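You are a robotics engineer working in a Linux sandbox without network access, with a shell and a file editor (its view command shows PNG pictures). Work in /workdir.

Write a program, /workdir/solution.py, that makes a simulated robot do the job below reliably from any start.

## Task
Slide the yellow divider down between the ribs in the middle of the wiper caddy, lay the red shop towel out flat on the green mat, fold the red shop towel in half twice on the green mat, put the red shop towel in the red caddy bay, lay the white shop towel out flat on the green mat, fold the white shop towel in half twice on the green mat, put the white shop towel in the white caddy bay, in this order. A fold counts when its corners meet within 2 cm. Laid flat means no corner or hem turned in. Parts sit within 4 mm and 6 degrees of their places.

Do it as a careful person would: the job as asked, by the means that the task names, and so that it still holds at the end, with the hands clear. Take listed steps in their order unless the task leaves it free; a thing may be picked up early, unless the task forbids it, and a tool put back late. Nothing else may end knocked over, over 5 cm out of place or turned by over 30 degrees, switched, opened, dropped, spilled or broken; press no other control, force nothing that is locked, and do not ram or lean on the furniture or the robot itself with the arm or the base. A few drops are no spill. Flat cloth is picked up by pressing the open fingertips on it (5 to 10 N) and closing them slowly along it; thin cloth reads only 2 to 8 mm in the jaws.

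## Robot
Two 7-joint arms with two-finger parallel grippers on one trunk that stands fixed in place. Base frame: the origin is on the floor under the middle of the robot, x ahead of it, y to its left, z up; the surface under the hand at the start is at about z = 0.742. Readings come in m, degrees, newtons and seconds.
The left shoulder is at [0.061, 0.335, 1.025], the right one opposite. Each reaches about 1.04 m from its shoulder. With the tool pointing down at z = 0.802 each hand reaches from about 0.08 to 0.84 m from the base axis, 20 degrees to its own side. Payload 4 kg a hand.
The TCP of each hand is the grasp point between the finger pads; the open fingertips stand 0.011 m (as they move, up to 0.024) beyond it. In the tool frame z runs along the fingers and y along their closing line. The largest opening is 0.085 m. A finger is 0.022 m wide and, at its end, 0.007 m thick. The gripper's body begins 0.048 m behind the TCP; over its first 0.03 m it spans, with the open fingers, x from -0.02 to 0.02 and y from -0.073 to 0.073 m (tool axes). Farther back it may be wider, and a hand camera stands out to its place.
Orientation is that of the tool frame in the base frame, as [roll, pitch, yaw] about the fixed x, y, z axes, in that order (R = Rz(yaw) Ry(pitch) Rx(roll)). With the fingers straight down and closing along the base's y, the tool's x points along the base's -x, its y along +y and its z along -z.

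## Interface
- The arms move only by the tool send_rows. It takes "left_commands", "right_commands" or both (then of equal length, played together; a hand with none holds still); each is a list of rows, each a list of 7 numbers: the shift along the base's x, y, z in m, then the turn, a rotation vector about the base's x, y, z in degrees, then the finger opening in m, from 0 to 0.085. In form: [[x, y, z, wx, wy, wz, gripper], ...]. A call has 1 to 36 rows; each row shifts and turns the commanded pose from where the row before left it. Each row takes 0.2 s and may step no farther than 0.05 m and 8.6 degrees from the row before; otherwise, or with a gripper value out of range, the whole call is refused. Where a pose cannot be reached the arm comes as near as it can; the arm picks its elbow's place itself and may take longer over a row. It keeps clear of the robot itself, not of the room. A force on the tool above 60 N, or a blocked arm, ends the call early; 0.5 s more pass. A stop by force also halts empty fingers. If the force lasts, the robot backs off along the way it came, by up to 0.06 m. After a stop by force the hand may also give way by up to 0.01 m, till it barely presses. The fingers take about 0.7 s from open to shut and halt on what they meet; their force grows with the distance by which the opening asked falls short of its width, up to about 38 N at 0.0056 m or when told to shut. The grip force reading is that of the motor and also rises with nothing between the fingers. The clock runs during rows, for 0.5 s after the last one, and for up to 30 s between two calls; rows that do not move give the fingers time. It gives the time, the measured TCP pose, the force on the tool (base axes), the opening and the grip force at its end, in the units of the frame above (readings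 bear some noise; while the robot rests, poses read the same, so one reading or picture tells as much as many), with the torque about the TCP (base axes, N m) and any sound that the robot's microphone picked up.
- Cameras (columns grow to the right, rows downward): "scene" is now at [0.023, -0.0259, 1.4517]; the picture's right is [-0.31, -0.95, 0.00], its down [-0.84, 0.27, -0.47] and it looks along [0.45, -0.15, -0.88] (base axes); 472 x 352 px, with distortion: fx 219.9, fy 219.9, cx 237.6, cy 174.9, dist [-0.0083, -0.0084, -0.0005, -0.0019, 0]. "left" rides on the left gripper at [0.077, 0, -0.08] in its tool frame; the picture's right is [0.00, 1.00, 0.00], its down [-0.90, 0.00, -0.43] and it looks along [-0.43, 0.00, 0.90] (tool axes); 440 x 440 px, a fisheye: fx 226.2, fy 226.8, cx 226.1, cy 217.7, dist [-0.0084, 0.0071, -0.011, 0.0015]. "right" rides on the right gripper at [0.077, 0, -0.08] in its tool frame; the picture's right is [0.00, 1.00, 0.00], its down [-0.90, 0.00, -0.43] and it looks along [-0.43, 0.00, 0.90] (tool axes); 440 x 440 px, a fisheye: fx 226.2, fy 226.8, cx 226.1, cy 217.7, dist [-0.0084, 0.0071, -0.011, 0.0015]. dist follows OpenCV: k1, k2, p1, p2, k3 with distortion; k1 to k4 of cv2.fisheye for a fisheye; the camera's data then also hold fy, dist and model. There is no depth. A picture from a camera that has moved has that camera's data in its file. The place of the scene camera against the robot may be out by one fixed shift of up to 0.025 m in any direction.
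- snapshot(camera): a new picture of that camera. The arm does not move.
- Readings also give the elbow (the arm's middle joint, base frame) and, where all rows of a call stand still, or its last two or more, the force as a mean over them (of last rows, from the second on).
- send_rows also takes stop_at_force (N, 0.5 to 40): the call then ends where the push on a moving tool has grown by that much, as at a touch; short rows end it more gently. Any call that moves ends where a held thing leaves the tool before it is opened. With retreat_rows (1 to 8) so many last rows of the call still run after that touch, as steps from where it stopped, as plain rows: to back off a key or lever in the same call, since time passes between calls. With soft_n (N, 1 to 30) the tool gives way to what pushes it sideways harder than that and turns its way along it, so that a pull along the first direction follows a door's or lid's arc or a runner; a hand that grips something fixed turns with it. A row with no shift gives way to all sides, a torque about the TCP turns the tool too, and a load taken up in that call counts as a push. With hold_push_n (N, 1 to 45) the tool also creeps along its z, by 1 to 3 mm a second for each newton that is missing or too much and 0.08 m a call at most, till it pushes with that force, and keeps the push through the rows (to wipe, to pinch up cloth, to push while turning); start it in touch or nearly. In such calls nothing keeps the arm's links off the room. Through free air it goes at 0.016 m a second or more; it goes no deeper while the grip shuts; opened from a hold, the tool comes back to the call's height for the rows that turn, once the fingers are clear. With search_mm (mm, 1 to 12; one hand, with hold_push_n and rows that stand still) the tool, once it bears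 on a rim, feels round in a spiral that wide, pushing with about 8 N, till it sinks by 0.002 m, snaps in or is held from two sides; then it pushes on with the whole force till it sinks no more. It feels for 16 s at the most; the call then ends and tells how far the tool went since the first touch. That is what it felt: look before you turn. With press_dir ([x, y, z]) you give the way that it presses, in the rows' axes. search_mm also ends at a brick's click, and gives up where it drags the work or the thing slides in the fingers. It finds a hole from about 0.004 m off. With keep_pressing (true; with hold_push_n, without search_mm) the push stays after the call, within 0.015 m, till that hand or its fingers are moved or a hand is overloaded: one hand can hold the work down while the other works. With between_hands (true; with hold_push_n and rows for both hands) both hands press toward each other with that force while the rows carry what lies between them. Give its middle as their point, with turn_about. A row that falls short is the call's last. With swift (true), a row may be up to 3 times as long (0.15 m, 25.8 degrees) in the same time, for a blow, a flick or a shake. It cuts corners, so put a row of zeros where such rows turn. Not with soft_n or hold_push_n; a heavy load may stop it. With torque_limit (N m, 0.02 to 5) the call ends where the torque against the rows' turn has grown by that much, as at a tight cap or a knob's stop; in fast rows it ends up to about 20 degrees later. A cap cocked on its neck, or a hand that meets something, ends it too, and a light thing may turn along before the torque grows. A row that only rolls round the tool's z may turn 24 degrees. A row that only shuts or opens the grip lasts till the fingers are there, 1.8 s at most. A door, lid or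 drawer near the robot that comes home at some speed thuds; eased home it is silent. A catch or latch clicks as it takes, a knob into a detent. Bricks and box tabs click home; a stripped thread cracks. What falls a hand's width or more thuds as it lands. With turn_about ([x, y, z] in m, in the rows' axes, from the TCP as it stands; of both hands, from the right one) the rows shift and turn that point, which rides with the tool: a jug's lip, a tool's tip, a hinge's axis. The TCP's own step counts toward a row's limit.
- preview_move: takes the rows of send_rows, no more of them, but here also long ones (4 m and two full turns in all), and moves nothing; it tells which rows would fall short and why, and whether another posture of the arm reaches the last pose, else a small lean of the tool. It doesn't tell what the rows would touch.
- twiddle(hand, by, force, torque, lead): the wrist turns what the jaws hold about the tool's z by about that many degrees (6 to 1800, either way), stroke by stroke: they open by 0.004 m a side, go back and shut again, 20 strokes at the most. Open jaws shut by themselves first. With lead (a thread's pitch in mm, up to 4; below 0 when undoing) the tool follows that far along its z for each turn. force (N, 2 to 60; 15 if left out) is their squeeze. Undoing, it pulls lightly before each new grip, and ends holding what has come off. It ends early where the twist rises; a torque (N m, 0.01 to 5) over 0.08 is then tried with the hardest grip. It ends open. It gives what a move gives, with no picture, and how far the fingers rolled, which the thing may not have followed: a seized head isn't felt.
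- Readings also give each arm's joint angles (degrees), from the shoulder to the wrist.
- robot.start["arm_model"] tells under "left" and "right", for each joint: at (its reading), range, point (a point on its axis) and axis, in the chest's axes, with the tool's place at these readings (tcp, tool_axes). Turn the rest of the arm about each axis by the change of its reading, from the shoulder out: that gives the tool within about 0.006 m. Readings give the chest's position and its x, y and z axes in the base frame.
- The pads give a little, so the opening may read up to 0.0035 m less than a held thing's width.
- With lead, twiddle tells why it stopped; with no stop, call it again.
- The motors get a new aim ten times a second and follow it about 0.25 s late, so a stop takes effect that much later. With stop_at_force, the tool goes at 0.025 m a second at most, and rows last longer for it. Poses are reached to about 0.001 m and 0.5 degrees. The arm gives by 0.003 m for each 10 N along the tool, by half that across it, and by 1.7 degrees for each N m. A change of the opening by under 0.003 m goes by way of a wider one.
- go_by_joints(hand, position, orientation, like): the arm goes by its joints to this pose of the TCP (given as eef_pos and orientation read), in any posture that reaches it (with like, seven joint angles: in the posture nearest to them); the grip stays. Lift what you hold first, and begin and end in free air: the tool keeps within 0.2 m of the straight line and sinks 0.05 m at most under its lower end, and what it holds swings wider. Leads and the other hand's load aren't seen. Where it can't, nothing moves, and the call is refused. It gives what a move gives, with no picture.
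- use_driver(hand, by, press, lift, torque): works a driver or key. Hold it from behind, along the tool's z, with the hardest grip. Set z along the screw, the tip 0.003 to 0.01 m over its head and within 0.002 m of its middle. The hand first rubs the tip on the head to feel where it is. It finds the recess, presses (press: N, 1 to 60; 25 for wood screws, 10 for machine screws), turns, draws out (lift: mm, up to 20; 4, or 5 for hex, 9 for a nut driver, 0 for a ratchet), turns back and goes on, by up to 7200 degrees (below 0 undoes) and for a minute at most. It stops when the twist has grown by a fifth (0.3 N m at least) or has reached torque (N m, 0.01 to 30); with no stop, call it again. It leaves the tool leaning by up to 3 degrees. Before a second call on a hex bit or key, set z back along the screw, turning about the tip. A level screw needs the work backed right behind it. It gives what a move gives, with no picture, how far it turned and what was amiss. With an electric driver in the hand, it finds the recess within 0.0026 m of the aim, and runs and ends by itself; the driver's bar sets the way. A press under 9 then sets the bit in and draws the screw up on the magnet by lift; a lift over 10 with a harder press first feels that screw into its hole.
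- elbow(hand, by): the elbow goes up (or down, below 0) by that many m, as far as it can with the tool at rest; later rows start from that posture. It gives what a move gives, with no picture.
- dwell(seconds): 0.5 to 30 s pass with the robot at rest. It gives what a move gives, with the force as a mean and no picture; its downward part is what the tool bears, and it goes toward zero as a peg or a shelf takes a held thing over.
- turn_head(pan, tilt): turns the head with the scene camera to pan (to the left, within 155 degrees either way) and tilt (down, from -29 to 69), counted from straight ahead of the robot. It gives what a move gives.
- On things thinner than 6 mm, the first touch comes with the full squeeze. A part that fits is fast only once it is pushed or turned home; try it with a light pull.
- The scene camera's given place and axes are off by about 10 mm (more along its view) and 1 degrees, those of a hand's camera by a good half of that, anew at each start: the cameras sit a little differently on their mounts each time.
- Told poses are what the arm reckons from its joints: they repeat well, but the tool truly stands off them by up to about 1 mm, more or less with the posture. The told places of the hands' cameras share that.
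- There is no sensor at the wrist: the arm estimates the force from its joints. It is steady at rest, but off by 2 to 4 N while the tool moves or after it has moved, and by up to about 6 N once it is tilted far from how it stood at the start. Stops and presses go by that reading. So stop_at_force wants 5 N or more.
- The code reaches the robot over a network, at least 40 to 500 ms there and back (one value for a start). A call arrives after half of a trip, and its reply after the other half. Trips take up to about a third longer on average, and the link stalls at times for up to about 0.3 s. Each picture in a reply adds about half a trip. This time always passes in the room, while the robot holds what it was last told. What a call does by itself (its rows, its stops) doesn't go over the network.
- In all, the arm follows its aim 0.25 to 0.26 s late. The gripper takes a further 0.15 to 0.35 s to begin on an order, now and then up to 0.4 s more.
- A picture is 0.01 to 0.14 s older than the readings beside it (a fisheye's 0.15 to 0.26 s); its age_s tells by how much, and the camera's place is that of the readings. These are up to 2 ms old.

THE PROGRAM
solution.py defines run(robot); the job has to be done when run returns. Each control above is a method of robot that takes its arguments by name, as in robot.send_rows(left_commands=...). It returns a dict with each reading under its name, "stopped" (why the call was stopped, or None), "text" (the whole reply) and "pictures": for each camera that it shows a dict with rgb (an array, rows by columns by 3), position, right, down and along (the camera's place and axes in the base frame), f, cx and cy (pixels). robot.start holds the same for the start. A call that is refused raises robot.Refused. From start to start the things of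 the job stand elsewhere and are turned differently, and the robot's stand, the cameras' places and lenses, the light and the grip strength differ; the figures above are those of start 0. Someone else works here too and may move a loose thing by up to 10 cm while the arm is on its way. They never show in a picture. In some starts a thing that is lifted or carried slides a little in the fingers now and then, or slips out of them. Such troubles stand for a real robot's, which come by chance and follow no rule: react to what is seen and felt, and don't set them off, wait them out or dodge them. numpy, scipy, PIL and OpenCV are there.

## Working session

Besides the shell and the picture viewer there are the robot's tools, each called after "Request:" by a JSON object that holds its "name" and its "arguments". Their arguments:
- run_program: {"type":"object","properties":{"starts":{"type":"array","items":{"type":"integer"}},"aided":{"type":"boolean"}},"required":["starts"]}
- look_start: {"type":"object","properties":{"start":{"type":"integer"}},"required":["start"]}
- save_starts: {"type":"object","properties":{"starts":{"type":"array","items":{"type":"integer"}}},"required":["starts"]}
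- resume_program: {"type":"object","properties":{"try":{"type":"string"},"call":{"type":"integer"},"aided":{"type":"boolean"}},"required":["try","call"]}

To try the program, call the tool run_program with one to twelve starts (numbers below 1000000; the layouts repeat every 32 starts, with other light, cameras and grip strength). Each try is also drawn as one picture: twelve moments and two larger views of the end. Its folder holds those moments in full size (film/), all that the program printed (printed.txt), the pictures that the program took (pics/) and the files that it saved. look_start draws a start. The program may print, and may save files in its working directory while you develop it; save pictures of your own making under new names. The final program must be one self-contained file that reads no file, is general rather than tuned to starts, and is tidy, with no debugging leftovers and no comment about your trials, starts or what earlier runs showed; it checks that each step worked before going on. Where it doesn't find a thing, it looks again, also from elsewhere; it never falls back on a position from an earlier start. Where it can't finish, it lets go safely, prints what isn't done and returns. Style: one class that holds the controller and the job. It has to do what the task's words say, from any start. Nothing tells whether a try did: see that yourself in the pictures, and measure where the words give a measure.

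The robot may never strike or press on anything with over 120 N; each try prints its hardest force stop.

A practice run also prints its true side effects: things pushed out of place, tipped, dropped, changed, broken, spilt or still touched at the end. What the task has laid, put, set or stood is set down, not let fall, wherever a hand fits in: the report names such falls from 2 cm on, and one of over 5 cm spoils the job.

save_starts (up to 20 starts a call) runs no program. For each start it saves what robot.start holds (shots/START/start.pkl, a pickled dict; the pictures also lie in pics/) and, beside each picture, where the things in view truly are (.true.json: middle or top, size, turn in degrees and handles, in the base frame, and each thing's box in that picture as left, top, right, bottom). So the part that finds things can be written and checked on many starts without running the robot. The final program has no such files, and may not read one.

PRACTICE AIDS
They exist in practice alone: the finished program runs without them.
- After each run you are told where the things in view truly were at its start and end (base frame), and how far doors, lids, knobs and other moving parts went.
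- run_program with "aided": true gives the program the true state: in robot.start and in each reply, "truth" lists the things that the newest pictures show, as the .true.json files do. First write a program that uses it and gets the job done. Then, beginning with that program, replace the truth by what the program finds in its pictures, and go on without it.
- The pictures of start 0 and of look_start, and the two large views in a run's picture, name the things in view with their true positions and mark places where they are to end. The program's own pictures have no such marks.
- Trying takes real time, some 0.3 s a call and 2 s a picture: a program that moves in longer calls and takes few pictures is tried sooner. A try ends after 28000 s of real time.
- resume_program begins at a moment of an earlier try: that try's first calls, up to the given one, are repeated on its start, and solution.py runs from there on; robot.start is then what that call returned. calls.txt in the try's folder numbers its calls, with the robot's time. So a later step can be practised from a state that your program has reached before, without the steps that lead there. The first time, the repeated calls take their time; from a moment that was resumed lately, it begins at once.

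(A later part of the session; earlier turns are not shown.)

```bash
cd /workdir && cat src/70_fold.py src/80_job.py src/90_run.py; cat dev/devbase.py dev/which.py dev/b4.py dev/b5.py mk.sh ph.sh last.sh
```

```text
    # ------------------------------------------------------------------ folding

    def is_folded(self, outline, times):
        """Whether the outline is that of the towel folded neatly so many times on the mat."""
        if times == 0:
            return self.unevenness(outline) < 1.3
        size = np.sort(self.box_of(outline)[1])
        share = self.area_of(outline) * 2 ** times / TOWEL_SIDE ** 2
        excess = size - TOWEL_SIDE * np.array([0.5, 1 / times])
        return excess.min() > -0.02 and excess.max() < 0.03 and 0.85 < share < 1.15 and self.overhang(outline) < 0.0

    def halve(self, lying, crease, along, turn, leans, drop):
        """Lifts the towel by the line between both hands, which has the bearing `lying`, till its halves
        hang together; trails them over the mat so that the line lands at `crease`, bearing `along`."""
        start = np.mean([self.tip_of(self.aim[hand])[:2] for hand in HANDS], axis=0)
        half = np.linalg.norm(self.tip_of(self.aim["left"]) - self.tip_of(self.aim["right"])) / 2 + TAUT
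        leans = dict(zip(HANDS, leans))

        def poses(middle, line, height, tilt=0.0, gap=0.0):
            return {hand: self.reach(hand, [*(middle + SIDE[hand] * half * self.unit(line)),
                                            TOUCH_Z + height + 0.0002 * leans[hand]], line + 90 * SIDE[hand] + turn, gap,
                                     tilt * self.unit(line + 90) + SIDE[hand] * leans[hand] * self.unit(line))
                    for hand in HANDS}

        def trailing(behind, *rest):
            return poses(crease - behind * self.unit(along + 90), along, *rest)

        self.carry({**poses(start, lying, 0.04), "step": 0.012}, {**poses(start, lying, drop + 0.015), "step": 0.02},
                   {**trailing(FOLD_DRAG + drop + 0.08, drop + 0.028), "step": 0.025}, {"rows": 3})
        self.carry({**trailing(FOLD_DRAG + drop + 0.01, drop - 0.008), "step": 0.015},
                   {**trailing(FOLD_DRAG + drop / 2, drop / 2 + 0.003, FOLD_TILT / 2), "step": 0.015},
                   {**trailing(FOLD_DRAG + 0.015, 0.025, FOLD_TILT), "step": 0.015},
                   {**trailing(0.015, 0.012 + LAND_UP, FOLD_TILT), "step": 0.012}, {**trailing(0.0, 0.006 + LAND_UP, FOLD_TILT), "step": 0.01})
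        self.let_go({**trailing(0.0, 0.009 + LAND_UP, FOLD_TILT, 0.021), "rows": 3, "ramp": True},
                    {**trailing(-0.028, 0.042 + LAND_UP, FOLD_TILT, 0.021), "step": 0.01})
        self.move(self.raised(HANDS, 0.07))
        self.fly(left=self.parking("left"))
        return crease - (drop - TOWEL_SIDE / 4) * self.unit(along + 90)

    def fold_once(self, colour, outline):
        """Halves the flat towel into a strip that runs from left to right, hems away from the robot."""
        far_left, near_left, near_right, far_right = self.corners_of(outline)
        crease = self.on_mat(np.clip(0.485 - self.mat[0], -0.12, 0.02), np.clip(-0.04 - self.mat[1], -0.02, 0.02))
        share = 0.5 + BARE_HEM / 2 / TOWEL_SIDE
        ends = near_left + share * (far_left - near_left), near_right + share * (far_right - near_right)
        lying, grasps = self.bearing(ends[0] - ends[1]), {}
        for hand, end in zip(HANDS, ends):
            at = end + SIDE[hand] * (self.depth_in(outline, end) - 0.014) * self.unit(lying)
            grasps[hand] = self.touching(hand, at, [lying - 90 + 90 * SIDE[hand]], FOLD_GAP)
        self.pinch(colour, outline, grasps)
        place = self.halve(lying, crease, self.mat[2] + 90, -90.0, (0.0, 0.0), (TOWEL_SIDE - FOLD_GAP) / 2)
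        return self.locate_towel(colour, place, 0.3)

    def fold_hanging(self, colour, outline):
        far_left, near_left, near_right, far_right = self.corners_of(outline)
        crease = self.on_mat(np.clip(0.537 - self.mat[0], -0.08, 0.08), np.clip(-0.11 - self.mat[1], -0.13, 0.045))
        lying = self.nearest_turn(self.bearing(far_left + near_left - far_right - near_right) + 90, 180.0)
        hem = (far_left + far_right) / 2 + F2_OFFSET * self.unit(lying - 90)
        self.scoop("left", colour, outline, hem + 0.135 * self.unit(lying), lying, **CREASE_SCOOP)
        tip = self.tip_of(self.aim["left"])
        self.carry({"left": self.reach("left", [*tip[:2], TOUCH_Z + 0.003], lying - 90, 0.0, F2_LEANS[0] * self.unit(lying))})
        self.scoop("right", colour, outline, hem, lying - 180, **HEM_SCOOP)
        place = self.halve(lying, crease, self.mat[2] + 180, -180.0, F2_LEANS, 0.128)
        return self.locate_towel(colour, place, 0.22)

    def corner_near(self, colour, corner, way):
        rgb, seen, places = self.top_view(self.shoot("right"), corner, 0.06, MAT_Z + 0.002, 0.001)
        cloth = cv2.morphologyEx((self.mask_of(rgb, colour) & seen).astype(np.uint8), cv2.MORPH_OPEN, np.ones((5, 5)))
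        if not cloth.any():
            return corner
        axes = np.array([self.unit(way), self.unit(way - 90)])
        points = places[cloth > 0] @ axes.T
        points = points[points.sum(axis=1) > points.sum(axis=1).max() - 0.025]
        return np.percentile(points, 97, axis=0) @ axes

    def fold_again(self, colour, outline):
        """Halves the strip into a square by laying its right end on its left one."""
        still, _, near, corner = self.corners_of(outline)
        way = self.bearing(still - corner)
        heading, out = self.unit(way), self.unit(way - 90)
        edges = {"left": near + END_INSETS[0] * out, "right": corner - END_INSETS[1] * out}
        yaws, splay = {"left": way - 90, "right": way - 270}, {"left": -END_SPLAY, "right": 0.0}
        grasps = {hand: self.touching(hand, edge + (END_GAP / 2 - END_BEYOND - self.depth_in(outline, edge)) * heading,
                                      [yaws[hand]], END_GAP, splay[hand], -END_LEAN * heading)
                  for hand, edge in edges.items()}
        self.pinch(colour, outline, grasps, END_PUSH, END_DRIFT * (END_GAP / 2 - 0.003) * heading)
        start = {hand: self.tip_of(self.aim[hand])[:2] for hand in HANDS}
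        short = (END_AIM + END_BEYOND - END_GAP) * heading - END_INSETS[1] * out - start["right"]

        def poses(share, height, tilt, gap=0.0, farther=0.0, roll=0.004):
            return {hand: self.reach(hand, [*(start[hand] + share * (still + short) + farther * heading),
                                            TOUCH_Z + height + roll * (hand == "left")],
                                     yaws[hand], gap, tilt * END_TILT * heading + splay[hand] * out) for hand in HANDS}

        self.carry({**poses(0.04, 0.025, 0.0), "step": 0.01}, {**poses(0.2, 0.7 * END_APEX, 0.0), "step": 0.015},
                   {**poses(0.45, END_APEX, 0.0), "step": 0.015}, {"rows": 2})
        still = self.corner_near(colour, still, way)
        self.carry({**poses(0.62, 0.85 * END_APEX, 0.5), "step": 0.015}, {**poses(0.85, 0.45 * END_APEX, 0.9), "step": 0.015},
                   {**poses(1.0, 0.01, 1.0, roll=0.012), "step": 0.01})
        self.let_go({**poses(1.0, 0.016, 1.0, END_LOOSE, roll=0.012), "rows": 4, "ramp": True})
        self.move({**poses(1.0, 0.004, 0.0, END_LOOSE, 0.008, 0.016), "step": 0.005},
                  {**poses(1.0, 0.004, 0.0, END_LOOSE, 0.06, 0.016), "step": 0.005},
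                  {**poses(1.0, 0.06, 0.0, END_LOOSE, 0.07), "step": 0.015}, poses(1.0, 0.12, 0.0, END_LOOSE, 0.07))
        self.fly(left=self.parking("left"))
        return self.locate_towel(colour, still - 0.07 * (heading + out), 0.22)

    # ------------------------------------------------------------------ stowing

    def bay(self, colour):
        return self.caddy[:2] + BAY_OFFSET * (1 if colour == "red" else -1) * self.unit(self.caddy[2])

    def stow(self, colour, outline):
        """Lifts the folded towel by its last crease and trails it over the rim into its bay."""
        middle, size, way = self.box_of(outline, self.mat[2] - 90)
        out = self.unit(way)
        edge = middle + size[0] / 2 * out + STOW_ASIDE * self.unit(way + 90)
        edge += self.depth_in(outline, edge) * out
        grasp = self.touching("right", edge - (STOW_GAP / 2 - STOW_BEYOND) * out, [way - 90], STOW_GAP, tilt=2.5 * out)
        self.pinch(colour, outline, {"right": grasp}, 10.0, -STOW_DRIFT * (STOW_GAP / 2 - 0.003) * out)
        start = self.tip_of(self.aim["right"])[:2]
        ahead, aside = (start - middle) @ out, (start - middle) @ self.unit(way + 90)

        def pose(at, heading, height, gap=0.0):
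            return {"right": self.reach("right", [*at, TOUCH_Z + height], heading - 90, gap)}

        def at_bay(behind, *rest):
            heading = self.nearest_turn(self.caddy[2], -90.0, 90)
            return pose(self.bay(colour) + (ahead - behind) * self.unit(heading) + aside * self.unit(heading + 90), heading, *rest)

        self.carry({**pose(start - 0.005 * out, way, 0.04), "step": 0.012},
                   {**pose(start - 0.04 * out, way, 0.11), "step": 0.02},
                   {**pose(start - 0.06 * out, way, 0.16), "step": 0.02})
        self.carry({**at_bay(0.19, 0.16), "step": 0.02}, {"rows": 2})
        self.carry({**at_bay(0.14, 0.13), "step": 0.012}, {**at_bay(0.07, 0.08), "step": 0.012},
                   {**at_bay(0.0, 0.04), "step": 0.012}, {**at_bay(-0.02, 0.012), "step": 0.008},
                   {**at_bay(-0.014, 0.006), "step": 0.008})
        self.let_go({**at_bay(-0.016, 0.006, 0.022), "rows": 5, "ramp": True}, {**at_bay(-0.016, 0.06, 0.022), "step": 0.01})
        self.look("right", self.looking_at("right", self.bay(colour), 0.22))

    # ------------------------------------------------------------------ the job

    def get_bearings(self):
        self.find_mat()
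        for hand in HANDS:
            self.unwind(hand)
        for hand in HANDS:
            self.calibrate(hand)

    def put_away(self, colour):
        """Spreads, folds and stows a towel. A failed step is repeated if it left the towel as it
        was; otherwise the towel is spread again."""
        steps = (self.spread, self.fold_once, self.fold_again, self.stow)
        outline, done = self.locate_towel(colour), 0
        for _ in range(20):
            try:
                if done == 3:
                    self.locate_caddy()
                result = steps[done](colour, outline)
                if done == 3:
                    return
                outline, done = result, done + 1
            except RuntimeError as trouble:
                print(f"Taking up the {colour} towel again: {trouble}")
                self.give_up_cloth()
                outline = self.locate_towel(colour, outline.mean(axis=0))
            if done and not self.is_folded(outline, done - 1):
                done = 0
        raise RuntimeError(f"the {colour} towel did not come out neatly folded")

    def withdraw(self):
        """Lets go of what the hands hold and takes them clear of the work."""
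        if self.mat is not None:
            self.give_up_cloth()
        try:
            self.fly(**{hand: self.parking(hand) for hand in HANDS})
        except RuntimeError as trouble:
            print(f"The hands could not be parked: {trouble}")

    def work(self):
        parts = [("finding the mat", self.get_bearings), ("fitting the divider", self.insert_divider),
                 ("spreading, folding and stowing the red towel", lambda: self.put_away("red")),
                 ("spreading, folding and stowing the white towel", lambda: self.put_away("white"))]
        failures = 0
        while parts and failures < 6:
            name, part = parts[0]
            try:
                part()
                parts, failures = parts[1:], 0
            except (RuntimeError, self.robot.Refused) as trouble:
                print(f"Trouble with {name}: {trouble}")
                failures += 1
                self.withdraw()
        self.withdraw()
        print("Not done: " + "; ".join(name for name, _ in parts) if parts else "The job is done.")


def run(robot):
    TowelJob(robot).work()


import time, traceback, pickle
np.set_printoptions(precision=4, suppress=True, linewidth=220)


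class Spy:
    """Counts and logs the robot's calls."""
    def __init__(s, robot, log):
        s._r = robot; s._log = log; s.n = 0; s.start = robot.start; s.Refused = robot.Refused; s.truth = {}; s.t = 0
        s.see(robot.start)
    def see(s, r):
        for t in r.get('truth', []) or []:
            s.truth[t['name']] = t
    def __getattr__(s, name):
        f = getattr(s._r, name)
        def call(**kw):
            r = f(**kw); s.n += 1; s.see(r); s.t = r.get('t', s.t)
            if name != 'snapshot' and 't' in r:
                import inspect
                who = [x.function for x in inspect.stack(0)[1:7] if x.function not in ('attempt', 'move', 'call')][:2]
                out = f"[{s.n}] t={r['t']} {'<'.join(who)}"
                for h in HANDS:
                    if h + '_commands' in kw or kw.get('hand') == h:
                        out += f" | {h[0]}{len(kw.get(h + '_commands', []))} {r[h+'_eef_pos']} F={r[h+'_wrist_force']} gap={r[h+'_finger_gap']*1000:.1f} g={r[h+'_grasp_force']} j7={r[h+'_joint angles'][6]:.0f}"
                extra = [l for l in r['text'].split('\n') if not l.startswith(('t:', 'left_', 'right_', 'chest', 'head', 'left joints allow', 'right joints allow', 'stops so far'))]
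                s._log(out, *(['!!'] + extra if extra else []))
            return r
        return call


class Dev(TowelJob):
    def __init__(s, robot):
        s.logf = open('log.txt', 'w')
        spy = Spy(robot, s.log)
        if 'left_eef_pos' not in robot.start:
            spy.start = spy.dwell(seconds=0.5)
        super().__init__(spy)
        s.shots = 0
    def log(s, *a):
        print(*a, file=s.logf, flush=True)
    def resume(s):
        for h in HANDS:
            g = 0.0 if s.now[h + '_grasp_force'] > 6 else min(OPEN, s.gap(h))
            s.aim[h] = s.measured(h, SIDE[h] * (145 - s.now[h + '_joint angles'][6]), g)
    def shoot(s, camera):
        v = super().shoot(camera)
        s.keep(v)
        return v
    def keep(s, v):
        import inspect
        who = inspect.stack(0)[2].function
        if who in ('_phase', 'state'): who += '_' + inspect.stack(0)[2].frame.f_locals['tag'].replace(' ', '')
        if who == 'look' and inspect.stack(0)[4].function == 'close_look': who += '_' + inspect.stack(0)[4].frame.f_locals['tag']
        if who == 'look' and inspect.stack(0)[3].function == 'stow': who += '_stowed'
        d = {k: x for k, x in v.items() if k not in ('image', 'free')}
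        d.update(truth=dict(s.robot.truth), mount=dict(s.mount_error), mat=s.mat, caddy=s.caddy, gaps={h: s.gap(h) for h in HANDS}, aim={h: s.aim[h].copy() for h in HANDS}, now={k: x for k, x in s.now.items() if k not in ('pictures', 'truth', 'text')}, who=who)
        pickle.dump(d, open(f'v{s.robot.n:04d}_{v["camera"]}_{who}.pkl', 'wb'))
        s.log(f'[{s.robot.n}] shoot', v['camera'], who)
    def locate_towel(s, colour, *a):
        o = super().locate_towel(colour, *a); s.tw(colour, 'seen'); return o
    def T(s, name):
        return s.robot.truth.get(name)
    def tw(s, name, tag=''):
        t = s.T(name + ' shop towel')
        if t:
            s.log('   TRUTH', tag, name, t['own_corners'], 'open', t['lies_open'], 'top', t['top_z'])
            return np.array(t['own_corners'])


def trace(*names):
    for name in names:
        def make(name):
            base = getattr(TowelJob, name)
            def wrapped(s, *a, **k):
                r = base(s, *a, **k)
                def short(x):
                    if isinstance(x, Rotation): return str(np.round(x.as_euler('xyz', degrees=True), 2))
                    if isinstance(x, (tuple, list)): return '(' + ', '.join(short(y) for y in x) + ')'
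                    if isinstance(x, dict): return '{..}'
                    if isinstance(x, np.ndarray) and x.size > 24: return f'<{x.shape}>'
                    if isinstance(x, float): return f'{x:.4f}'
                    return str(x).replace('\n', '')
                s.log(f'   >> {name}{short(a)} = {short(r)}')
                return r
            return wrapped
        setattr(Dev, name, make(name))
STARTS = {0: [0.4483, 0.1056, 1.0644], 1: [0.4152, 0.1977, 1.0816], 2: [0.4117, 0.2041, 1.0783], 3: [0.4648, 0.2818, 1.075], 4: [0.4865, 0.2421, 1.0557], 5: [0.5036, 0.203, 0.9941], 6: [0.4649, 0.2811, 1.0601], 7: [0.4351, 0.15, 1.0672], 8: [0.5326, 0.1048, 1.007], 9: [0.505, 0.2755, 1.0309], 10: [0.507, 0.1956, 1.0284], 11: [0.4424, 0.1254, 1.0382], 12: [0.4249, 0.1749, 1.0634], 13: [0.4826, 0.2495, 1.0455], 14: [0.5162, 0.3409, 0.9929], 15: [0.5327, 0.1052, 1.0098], 16: [0.4899, 0.2349, 1.0527], 17: [0.422, 0.1827, 1.0804], 18: [0.5272, 0.1305, 0.9813], 19: [0.4273, 0.169, 1.0799], 20: [0.4764, 0.2627, 1.0024], 21: [0.5089, 0.1896, 0.9987], 22: [0.4901, 0.2345, 1.0525], 23: [0.3744, 0.0352, 1.012], 24: [0.5093, 0.1885, 1.0417], 25: [0.5026, 0.2041, 1.0075], 26: [0.4301, 0.1629, 1.0677], 27: [0.4487, 0.1005, 1.0349], 28: [0.5146, 0.1744, 1.0076], 29: [0.4425, 0.1242, 1.0508], 30: [0.4855, 0.2443, 1.05], 31: [0.469, 0.2756, 1.0458]}
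def which(robot):
    p = np.array(robot.start['left_eef_pos'])
    return min(STARTS, key=lambda k: np.linalg.norm(p - STARTS[k]))


import random, inspect
G = globals()
LIMIT = 760
def vary(j, **choices):
    picked = {k: random.choice(v) for k, v in choices.items()}
    G.update(picked); j.log('   VAR', picked)
def layers(j, tag):
    t = j.T(j.colour + ' shop towel')
    if not t: return
    a = 1000 * np.array(t['own_corners'])
    if tag == 'flat':
        m = a.mean(axis=0); ang = np.degrees(np.arctan2(a[:, 1] - m[1], a[:, 0] - m[0]))
        j.order = list(np.argsort(ang))
        j.log('   PHASE flat', j.colour, 't', j.robot.t, 'sides', np.linalg.norm(a - np.roll(a, -1, 0), axis=1).round(), 'diag', np.round([np.linalg.norm(a[0] - a[2]), np.linalg.norm(a[1] - a[3])]), 'z', (a[:, 2] - 742).round(), 'top', t['top_z'], 'open', t['lies_open'])
        return
    a = a[j.order]; d = sorted(np.linalg.norm(p - q) for p, q in itertools.combinations(a, 2)); m = a.mean(axis=0)
    f = lambda v: '[' + ' '.join('%3.0f' % x for x in v) + ']'
    j.log('   PHASE', tag, 'max %.0f' % (d[1] if tag == 'F1' else d[-1]), 'x', f(a[:, 0] - m[0]), 'y', f(a[:, 1] - m[1]), 'z', f(a[:, 2] - 742), 'at', f(m[:2]), 'top', t['top_z'], t['lies_open'], 'gap %.1f %.1f' % (1000 * j.gap('left'), 1000 * j.gap('right')))
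def wrap(name, tag=None, after=None, **choices):
    base = getattr(Dev, name)
    def f(s, *a, **k):
        if choices: vary(s, **choices)
        if a and isinstance(a[0], str) and a[0] in ('red', 'white'): s.colour = a[0]
        s.log('   DO', name, 't', s.robot.t)
        if s.robot.t > LIMIT and name in ('hang_and_lay', 'drag', 'shake_out', 'insert_divider'): raise TimeoutError
        try: r = base(s, *a, **k)
        except RuntimeError as e:
            s.log('   TROUBLE in', name, e); raise
        if tag: layers(s, tag)
        if after: after(s)
        return r
    setattr(Dev, name, f)
def carry(s, *legs):
    who, up = [f.function for f in inspect.stack(0)[1:3]]
    second = who == 'halve' and up == 'fold_again'
    if second and len(legs) == 4: s.shoot('right'); s.shoot('left'); layers(s, 'pinched')
    if who == 'stow' and len(legs) == 3: s.shoot('right'); layers(s, 'taken')
    TowelJob.carry(s, *legs)
    if who == 'stow': s.shoot('right'); layers(s, {3: 'lifted', 2: 'hung'}.get(len(legs), 'in'))
    if second: s.shoot('right'); layers(s, 'hanging' if len(legs) == 4 else 'laid')
Dev.carry = carry
def squeeze(s, *a, **k):
    if inspect.stack(0)[1].function == 'fold_again': s.shoot('right'); layers(s, 'peeled')
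    TowelJob.squeeze(s, *a, **k)
Dev.squeeze = squeeze
Dev.unevenness = lambda s, o: s.log('   unevenness =', TowelJob.unevenness(s, o)) or TowelJob.unevenness(s, o)
trace('is_folded', 'divider_is_seated', 'slide_in', 'line_up', 'choose_hold', 'divider_between', 'pick_up_fallen')
def setup(F1={}, F2={}, ST={}):
    for n in ('hang_and_lay', 'drag', 'shake_out', 'pull_apart', 'insert_divider', 'level_divider', 'stand_up', 'locate_caddy', 'withdraw'): wrap(n)
    wrap('spread', 'flat'); wrap('fold_once', 'F1', **F1); wrap('fold_again', 'F2', **F2); wrap('stow', 'stowed', **ST)
def run(robot):
    j = Dev(robot)
    try:
        j.work()
        j.log('DONE t', j.robot.t)
    except Exception:
        j.log(traceback.format_exc())
        j.withdraw()
LIMIT = 470
def carry(s, *legs):
    who, up = [f.function for f in inspect.stack(0)[1:3]]
    second = who == 'halve' and up == 'fold_hanging'
    if (second or who == 'fold_again') and len(legs) == 4: s.shoot('right'); layers(s, 'pinched')
    TowelJob.carry(s, *legs)
    if who == 'stow' and len(legs) == 2: s.shoot('right'); layers(s, 'hung')
    if second or who == 'fold_again': s.shoot('right'); layers(s, 'hanging' if len(legs) == 4 else 'laid')
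Dev.carry = carry
Dev.squeeze = TowelJob.squeeze
def put_away(s, colour):
    o = s.spread(colour, s.locate_towel(colour))
    o = s.fold_once(colour, o)
    s.is_folded(o, 1)
    scheme = s.fold_again if (which(s.robot._r) in (0, 2, 6, 9, 15, 21)) == (colour == 'red') else s.fold_hanging
    for _ in range(2):
        try:
            o = scheme(colour, o); break
        except RuntimeError:
            s.give_up_cloth(); o = s.locate_towel(colour, o.mean(axis=0))
    s.is_folded(o, 2)
    s.locate_caddy()
    s.stow(colour, o)
Dev.put_away = put_away
setup(); wrap('fold_hanging', 'F2h')
#!/bin/bash
# mk.sh experiment-files...
cd /workdir; cat src/[0-8]*.py dev/devbase.py dev/which.py "$@" > solution.py; python3 -m py_compile solution.py; date
#!/bin/bash
cd /workdir; date; d=$(ls runs | tail -1 | cut -c1-3); for r in runs/${d}_*; do echo "== $r"; grep -h "${1:-PHASE\|TROUBLE\|DONE\|Error\|GAPS\|VAR}" $r/log.txt | cut -c4-${2:-130}; done
#!/bin/bash
cd /workdir; date; d=$(ls -d runs/* | tail -1); grep -h "PHASE\|TROUBLE\|Error\|squeeze\|!!" $d/log.txt | cut -c1-220; python3 dev/raw.py ${2:-4} ${3:-360} $(ls $d/v*.pkl | tail -${1:-8})
```

```bash
cd /workdir && ls -t dev | head -100 | tr '\n' ' '; echo; grep -h "VAR" runs/*/log.txt | grep -i "gap" | sed 's/.*VAR//' | tr ',' '\n' | grep -i "gap" | tr -d '{}' | sort | uniq -c | sort -k2,2 -k3,3n; grep -n "0\.0[678][0-9]*" dev/e[2-5]*.py dev/b*.py | grep -i "gap\|width" | cut -c1-200 | head -40
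```

```text
e52.py b5.py e51.py b4.py raw.py e50.py e60.py b3.py ed.py dt.py lu.py seq.py fl.py shear.py tv.py state.py args.py mkstate.py b2.py dv.py f2v.py mock2.py devbase.py tab.py e35.py e44.py e37.py e43.py e42.py e41.py e40.py e39.py e38.py mock.py e36.py zz.py ph2.py e34.py e33.py e32.py corn.py e31.py e30.py scoop.py p1.py b1.py e29.py e28.py e27.py e26.py e25.py e24.py e22.py e23.py e21.py e20.py f2lib.py e16.py e19.py phase.py e18.py e17.py e14.py e15.py e13.py e12.py e11.py e9.py e10.py e8.py e7.py off.py e6.py colors.py cam.py e5.py which.py e4.py e3.py lib0.py e2.py reach.py e1.py 
     10  'STACK_GAP': 0.05
      9  'STACK_GAP': 0.062
      3  'STACK_GAP': 0.07
dev/e2.py:13:    pinch(j, dict(left=(p, down(0))), gap=0.06)
dev/e22.py:18:def f2(j, colour, o, gap=0.06, push=12.0, insets=(0.013, 0.018), stretch=0.004, bearing=90.0, place=None, shift=(0.0, 0.0), stages=(), splay=0.0, gap_r=None, plain=False, **lay):
dev/e23.py:30:            j.let_go({h: j.altered(low, gap=0.085), 'rows': 8, 'ramp': True}, hold_push_n=10)
dev/e25.py:2:def classic(j, colour, o, gap=0.045, beyond=0.006, push=12.0, insets=(0.016, 0.02), tilt=35.0, short=0.04, apex=0.085, lean0=3.0, open_to=0.03, drift=True, stretch=0.002, end_h=0.012):
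dev/e26.py:2:def classic(j, colour, o, gap=0.045, beyond=0.006, push=12.0, aside=0.0, tilt=35.0, short=0.04, apex=0.085, lean0=3.0, open_to=0.04, drift=True, end_h=0.012, hand='right', turn=-90):
dev/e28.py:2:def classic(j, colour, o, gap=0.045, beyond=0.006, push=12.0, aside=0.05, tilt=35.0, short=0.04, apex=0.085, lean0=3.0, open_to=0.04, drift=1.0, end_h=0.012, hand='right', turn=-90, twist
dev/e3.py:14:            dict(left=([x1 - 0.08, m[1] + width / 2, 0.80],), right=([x1 - 0.08, m[1] - width / 2, 0.80],), step=0.03),
dev/e3.py:26:    pinch(j, dict(left=(p, down(0))), gap=0.06)
dev/e31.py:26:    j.let_go({hand: j.altered(low, by=[0, 0, 0.004], gap=0.06), 'rows': 4, 'ramp': True}, {hand: j.altered(low, by=[0, 0, 0.04], gap=0.06), 'step': 0.02})
dev/e31.py:28:def wide(j, hand, edge, way, yaw, gap=0.075, beyond=0.006, lean=1.3, push=10.0):
dev/e34.py:21:def fold2(j, colour, outline, gap=0.04, beyond=0.006, aside=0.018, qin=0.014, qover=0.022, qlean=40.0, apex=0.085, tilt=20.0, aim=0.0, loose=0.012, push=10.0):
dev/e35.py:30:def fold2(j, colour, outline, gap=0.046, beyond=0.006, aside=0.02, qin=0.026, qlean=21.0, apex=0.075, tilt=30.0, aim=0.0, loose=0.025, push=11.0, low=0.01, sweep=0.004, qsweep=0.016):
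dev/e40.py:1:def stow5(j, colour, outline, depth=0.02, gap=0.074, push=10.0, tilt=35.0, follow=0.0):
dev/e41.py:1:def stow6(j, colour, outline, depth=0.028, gap=0.07, push=9.0, tilt=0.0, follow=0.0):
dev/e44.py:1:def fold3(j, colour, outline, gap=0.042, push=26.0, pin=0.017, qin=0.02, qlean=21.0, tilt=30.0, taut=0.008, run=0.08):
dev/e44.py:31:    return j.close_look(colour, outline.mean(axis=0) - (0.075 - end - gap / 2) * heading, 'F2')
dev/e5.py:21:    pinch(j, dict(left=(ctr, LO)), gap=0.06)
```

```bash
cd /workdir && cat src_v8/70_fold.py | sed -n 1,110p; grep -n "F2_\|HEM_\|CREASE" src_v8/00_head.py; cat dev/e52.py dev/args.py dev/state.py; cat src/20_camera.py
```

```text
    # ------------------------------------------------------------------ folding

    def is_folded(self, outline, times):
        """Whether the outline is that of the towel folded neatly so many times on the mat."""
        if times == 0:
            return self.unevenness(outline) < 1.3
        size = np.sort(self.box_of(outline)[1])
        share = self.area_of(outline) * 2 ** times / TOWEL_SIDE ** 2
        excess = size - TOWEL_SIDE * np.array([0.5, 1 / times])
        return excess.min() > -0.02 and excess.max() < 0.03 and 0.85 < share < 1.15 and self.overhang(outline) < 0.0

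    def drawn_in(self, hand, colour, corners, inward):
        """How far a pinch has drawn in each corner of its edge; a layer that it missed stays in place."""
        view, steps, shifts = self.shoot(hand), np.arange(-0.01, 0.04, 0.001), []
        for corner, other in (corners, corners[::-1]):
            points = corner + steps[:, None, None] * self.unit(self.bearing(other - corner))
            points = points + np.arange(0.012, 0.028, 0.002)[:, None] * inward
            rgb, _ = self.sample(view, np.dstack([points, np.full(points.shape[:2], MAT_Z + 0.003)]))
            shifts.append(steps[np.argmax(np.r_[self.mask_of(rgb, colour).mean(axis=1)[:-1] > 0.5, True])])
        return shifts

    def make_sure_of_layers(self, colour, outline, grasps, lying):
        """Where a pinch on the strip has missed the lower layer, strokes its pleat flat again and
        pinches anew, harder and nearer to the edge."""
        corners = self.corners_of(outline)
        for hand, edge in (("right", corners[[0, 3]]), ("left", corners[[1, 2]])):
            outward, grasp = SIDE[hand] * self.unit(lying), grasps[hand]
            for last in (False, False, True):
                if sum(self.drawn_in(hand, colour, edge, -outward)) > 0.016:
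                    break
                self.let_go({hand: self.altered(grasp, gap=0.0), "rows": 4}, {hand: grasp, "rows": 9, "ramp": True},
                            hold_push_n=8, press_dir=DOWN)
                if last:
                    raise RuntimeError(f"the lower layer of the {colour} towel was not caught")
                grasp = self.altered(grasp, by=0.002 * outward)
                self.move(self.raised([hand], 0.012), {hand: self.altered(grasp, by=[0.0, 0.0, 0.012])}, {hand: grasp, "step": 0.006})
                self.squeeze({hand: grasp}, 26.0, (0.0, 0.0))

    def halve(self, colour, outline, ends, crease, along, push, inset, flip, leans, layered):
        """Lifts the towel by the line between two ends till its halves hang together, and trails
        them over the mat so that this line lands at `crease` with the bearing `along`."""
        lying = self.nearest_turn(self.bearing(ends[0] - ends[1]), along)
        turns = {hand: 90 * SIDE[hand] - 90 - flip for hand in HANDS}
        leans = dict(zip(HANDS, leans))
        grasps = {}
        for hand, end in zip(HANDS, ends):
            at = end + SIDE[hand] * (self.depth_in(outline, end) - inset) * self.unit(lying)
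            grasps[hand] = self.touching(hand, at, [lying + turns[hand]], liked=-leans[hand])
        self.pinch(colour, outline, grasps, push)
        if layered:
            self.make_sure_of_layers(colour, outline, grasps, lying)
        start = np.mean([self.tip_of(self.aim[hand])[:2] for hand in HANDS], axis=0)
        half, drop = self.spacing_of(self.aim) / 2 + 0.004, (TOWEL_SIDE - PINCH_GAP) / 2

        def poses(middle, line, height, tilt=0.0, gap=0.0):
            return {hand: self.reach(hand, [*(middle + SIDE[hand] * half * self.unit(line)),
                                            TOUCH_Z + height + 0.0002 * leans[hand]], line + turns[hand], gap,
                                     tilt * self.unit(line + 90) + SIDE[hand] * leans[hand] * self.unit(line))
                    for hand in HANDS}

        def trailing(behind, *rest):
            return poses(crease - behind * self.unit(along + 90), along, *rest)

        self.carry({**poses(start, lying, 0.04), "step": 0.012}, {**poses(start, lying, drop + 0.015), "step": 0.02},
                   {**trailing(FOLD_DRAG + drop + 0.08, drop + 0.028), "step": 0.025}, {"rows": 3})
        self.carry({**trailing(FOLD_DRAG + drop + 0.01, drop - 0.008), "step": 0.015},
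                   {**trailing(FOLD_DRAG + drop / 2, drop / 2 + 0.003, FOLD_TILT / 2), "step": 0.015},
                   {**trailing(FOLD_DRAG + 0.015, 0.025, FOLD_TILT), "step": 0.015},
                   {**trailing(0.015, 0.012, FOLD_TILT), "step": 0.012}, {**trailing(0.0, 0.006, FOLD_TILT), "step": 0.01})
        self.let_go({**trailing(0.0, 0.009, FOLD_TILT, 0.021), "rows": 3, "ramp": True},
                    {**trailing(-0.028, 0.042, FOLD_TILT, 0.021), "step": 0.01})
        self.move(self.raised(HANDS, 0.07))
        self.fly(left=self.parking("left"))
        return crease - (TOWEL_SIDE / 4 - PINCH_GAP / 2) * self.unit(along + 90)

    def fold_once(self, colour, outline):
        """Halves the flat towel into a strip that runs from left to right, hems away from the robot."""
        far_left, near_left, near_right, far_right = self.corners_of(outline)
        crease = self.on_mat(np.clip(0.485 - self.mat[0], -0.12, 0.02), np.clip(-0.04 - self.mat[1], -0.02, 0.02))
        share = 0.5 + BARE_HEM / 2 / TOWEL_SIDE
        ends = near_left + share * (far_left - near_left), near_right + share * (far_right - near_right)
        place = self.halve(colour, outline, ends, crease, self.mat[2] + 90, **FIRST_FOLD)
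        return self.locate_towel(colour, place, 0.3)

    def fold_again(self, colour, outline):
        """Halves the strip into a square whose new crease faces the caddy."""
        far_left, _, _, far_right = self.corners_of(outline)
        crease = self.on_mat(np.clip(0.537 - self.mat[0], -0.08, 0.08), np.clip(-0.11 - self.mat[1], -0.13, 0.045))
        hem = (far_left + far_right) / 2
        ends = hem + TOWEL_SIDE / 2 * self.unit(self.bearing(far_left - far_right) + 90), hem
        place = self.halve(colour, outline, ends, crease, self.mat[2] + 180, **SECOND_FOLD)
        return self.locate_towel(colour, place, 0.22)

    # ------------------------------------------------------------------ stowing

    def bay(self, colour):
        return self.caddy[:2] + BAY_OFFSET * (1 if colour == "red" else -1) * self.unit(self.caddy[2])

    def stow(self, colour, outline):
        """Lifts the folded towel by its last crease and trails it over the rim into its bay."""
        middle, size, way = self.box_of(outline, self.mat[2] - 90)
        out = self.unit(way)
        edge = middle + size[0] / 2 * out + STOW_ASIDE * self.unit(way + 90)
        edge += self.depth_in(outline, edge) * out
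        grasp = self.touching("right", edge - (STOW_GAP / 2 - STOW_BEYOND) * out, [way - 90], STOW_GAP, tilt=2.5 * out)
        self.pinch(colour, outline, {"right": grasp}, 10.0, -STOW_DRIFT * (STOW_GAP / 2 - 0.003) * out)
        start = self.tip_of(self.aim["right"])[:2]
        ahead, aside = (start - middle) @ out, (start - middle) @ self.unit(way + 90)

def run(robot):
    j = resumed(robot); j.colour = colour = COLOUR
    try:
        o = j.towel_in(j.shoot('right'), colour); layers(j, 'flat')
        o = getattr(j, SCHEME)(colour, j.fold_once(colour, o))
    except Exception:
        j.log(traceback.format_exc())
SCHEME = 'fold_again'
COLOUR='red'


def resumed(robot):
    j = Dev(robot); j.resume()
    j.mat, j.caddy = np.array([0.48137, -0.08934, 0.26825]), np.array([0.5198, -0.42376, 0.2878])
    j.mount_error = {'left': np.array([0.0018, 0.00039, -0.00903, 0.00513, 0.00766, 0.00911]), 'right': np.array([0.00362, -0.00266, -0.00306, 0.00247, 0.0065, -0.00264])}
    return j
    # ------------------------------------------------------------------ cameras

    def shoot(self, camera):
        return self.view_of(camera, self.robot.snapshot(camera=camera)["pictures"][camera])

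    def view_of(self, camera, picture):
        """A picture with its camera's place, the pixels that show the room, and their tints."""
        view = dict(picture, camera=camera,
                    axes=np.array([picture["right"], picture["down"], picture["along"]], float))
        rgb = cv2.GaussianBlur(np.asarray(picture["rgb"], np.float32), (0, 0), 0.7)
        rows, columns = np.indices(rgb.shape[:2])
        free = np.ones(rgb.shape[:2], bool)
        if camera != "scene":
            aside, gap = np.abs(columns - picture["cx"]), self.gap(camera)
            free = (rows < 243) | ((aside < max(1300 * gap - 50, 600 * gap - 8)) & (rows < 345))
            free |= (aside > 48 + 950 * gap) & (rows < 285)
            free &= np.hypot(columns - picture["cx"], rows - picture["cy"]) < 240
        free[:2], free[-2:], free[:, :2], free[:, -2:] = False, False, False, False
        view["image"], view["free"] = rgb, free
        view["table"] = self.table_colour(view)
        return view

    @staticmethod
    def tint(rgb):
        logs = np.log(np.maximum(rgb, 0.0) + 3.0)
        return logs[..., [0, 2]] - logs[..., [1]]

    def table_colour(self, view):
        """The table top's colour in this picture, the reference for all other colours."""
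        rgb = view["image"][view["free"] & (view["image"][..., 1] > 50)]
        tints, centre = self.tint(rgb), TABLE_TINT
        for radius in (0.2, 0.12, 0.08):
            near = np.linalg.norm(tints - centre, axis=1) < radius
            if near.sum() < 200:
                return 130.0 * np.exp([centre[0], 0.0, centre[1]])
            centre = np.median(tints[near], axis=0)
        return np.median(rgb[near], axis=0)

    def placed(self, view, error=None):
        """The camera's place and axes, with the error of its mount taken out."""
        if error is None:
            error = self.mount_error.get(view["camera"], np.zeros(6))
        return (view["position"] + error[:3] @ view["axes"],
                Rotation.from_rotvec(error[3:]).as_matrix() @ view["axes"])

    def project(self, view, points):
        position, axes = self.placed(view)
        x, y, z = np.moveaxis((np.asarray(points, float) - position) @ axes.T, -1, 0)
        k = view["dist"]
        if view["model"] == "fisheye":
            radius = np.hypot(x, y) + 1e-12
            angle = np.arctan2(radius, z)
            scale = angle * np.polyval([k[3], k[2], k[1], k[0], 1.0], angle ** 2) / radius
        else:
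            z = np.maximum(z, 1e-6)
            scale = np.polyval([k[1], k[0], 1.0], np.minimum((x * x + y * y) / z ** 2, 2.5)) / z
        return np.stack([view["cx"] + view["f"] * x * scale, view["cy"] + view["fy"] * y * scale], -1)

    def rays(self, view, pixels, error=None):
        """The place of a hand's camera and the directions in which it sees these pixels."""
        position, axes = self.placed(view, error)
        offset = (np.asarray(pixels, float) - [view["cx"], view["cy"]]) / [view["f"], view["fy"]]
        radius = np.linalg.norm(offset, axis=-1, keepdims=True) + 1e-12
        angle, k = radius, view["dist"]
        for _ in range(5):
            angle = radius / np.polyval([k[3], k[2], k[1], k[0], 1.0], angle ** 2)
        return position, np.concatenate([offset / radius * np.sin(angle), np.cos(angle)], -1) @ axes

    def on_level(self, view, pixels, z, error=None):
        position, directions = self.rays(view, pixels, error)
        return position[:2] + directions[..., :2] * (z - position[2]) / directions[..., 2:]

    @staticmethod
    def read(view, pixels):
        """Colours (over the table's) at a 2D array of pixels, and where they show the room."""
        u, v = np.moveaxis(pixels.astype(np.float32), -1, 0)
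        rgb = cv2.remap(view["image"], u, v, cv2.INTER_LINEAR)
        seen = cv2.remap(view["free"].astype(np.uint8), u, v, cv2.INTER_NEAREST) > 0
        return rgb * (130.0 / view["table"]), seen

    def sample(self, view, points):
        return self.read(view, self.project(view, points))

    def top_view(self, view, centre, half, z, cell):
        """The picture as a map of the level z: its colours, what is seen, and the cells' places."""
        steps = np.arange(-half, half, cell)
        places = np.stack(np.meshgrid(centre[0] + steps, centre[1] + steps, indexing="ij"), -1)
        rgb, seen = self.sample(view, np.dstack([places, np.full(places.shape[:2], z)]))
        return rgb, seen, places

    def mask_of(self, rgb, colour):
        tints = self.tint(rgb)
        nearest = np.argmin([np.linalg.norm(tints - tint, axis=-1) for _, tint in TINTS], axis=0)
        return np.array([name == colour for name, _ in TINTS])[nearest] & (rgb.max(axis=-1) > 40)

    @staticmethod
    def patches(mask, least=1):
        """The connected parts of a mask with their holes filled, the largest first."""
        contours, _ = cv2.findContours(mask.astype(np.uint8), cv2.RETR_EXTERNAL, cv2.CHAIN_APPROX_NONE)
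        contours = sorted((c for c in contours if cv2.contourArea(c) >= least),
                          key=cv2.contourArea, reverse=True)
        return [cv2.drawContours(np.zeros(mask.shape, np.uint8), [c], -1, 1, -1) > 0 for c in contours]

    def box_of(self, points, near_turn=0.0):
        """Middle, size and turn of the least rectangle round the points, turned about as given."""
        _, _, turn = cv2.minAreaRect(np.asarray(points, np.float32) * 1000)
        turn = self.nearest_turn(turn, near_turn, 90.0)
        axes = np.array([self.unit(turn), self.unit(turn + 90)])
        low, high = (points @ axes.T).min(axis=0), (points @ axes.T).max(axis=0)
        return (low + high) / 2 @ axes, high - low, turn

    def sharpen(self, view, pixels, across):
        """Moves pixels along `across` onto the edge there. Gives those that lie on a clear edge,
        and the colours beyond it."""
        across = across / (np.linalg.norm(across, axis=1, keepdims=True) + 1e-12)
        offsets = np.linspace(-4.0, 4.0, 33)
        rgb, seen = self.read(view, pixels[:, None] + offsets[:, None] * across[:, None])
        near, far = rgb[:, :4].mean(axis=1), rgb[:, -4:].mean(axis=1)
        contrast = np.linalg.norm(far - near, axis=1)
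        clear = seen.all(axis=1) & (contrast > 25)
        share = np.einsum("ijk,ik->ij", rgb - near[:, None], far - near)[clear] / contrast[clear, None] ** 2
        crossing = [np.interp(0.5, np.maximum.accumulate(row), offsets) for row in share]
        return pixels[clear] + np.reshape(crossing, (-1, 1)) * across[clear], far[clear]

    def border(self, view, mask, every=1):
        """The pixels on the outer border of a mask of the picture, and the colours beyond them."""
        contours, _ = cv2.findContours(mask.astype(np.uint8), cv2.RETR_EXTERNAL, cv2.CHAIN_APPROX_NONE)
        pixels = [contour[::every, 0] for contour in contours if len(contour) > 12]
        if not pixels:
            return np.zeros((0, 2)), np.zeros((0, 3))
        u, v = np.vstack(pixels).T
        down, right = np.gradient(cv2.GaussianBlur(mask.astype(np.float32), (0, 0), 2.0))
        return self.sharpen(view, np.stack([u, v], -1).astype(float), -np.stack([right[v, u], down[v, u]], -1))

    def coloured(self, view, colour):
        """The mask of the picture's pixels that have this colour."""
        return self.mask_of(view["image"] * (130.0 / view["table"]), colour) & view["free"]

    def outside_box(self, points, box, size):
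        """How far level points lie outside a rectangle (x, y, turn); below 0 inside it."""
        axes = np.array([self.unit(box[2]), self.unit(box[2] + 90)])
        return (np.abs((points - box[:2]) @ axes.T) - np.asarray(size) / 2).max(axis=-1)

    def looking_at(self, hand, target, height, yaw=None):
        """The pose whose camera stands `height` above the mat's level, over the target."""
        yaw = 90.0 * SIDE[hand] if yaw is None else yaw
        at = np.asarray(target[:2]) + (0.077 - 0.03 * height) * self.unit(yaw)
        return self.reach(hand, [*at, MAT_Z + height - 0.08], yaw, OPEN, pivot=height - 0.08)

    def look(self, hand, pose):
        self.fly(settle=2, **{hand: pose, OTHER[hand]: self.parking(OTHER[hand])})
        return self.shoot(hand)
```

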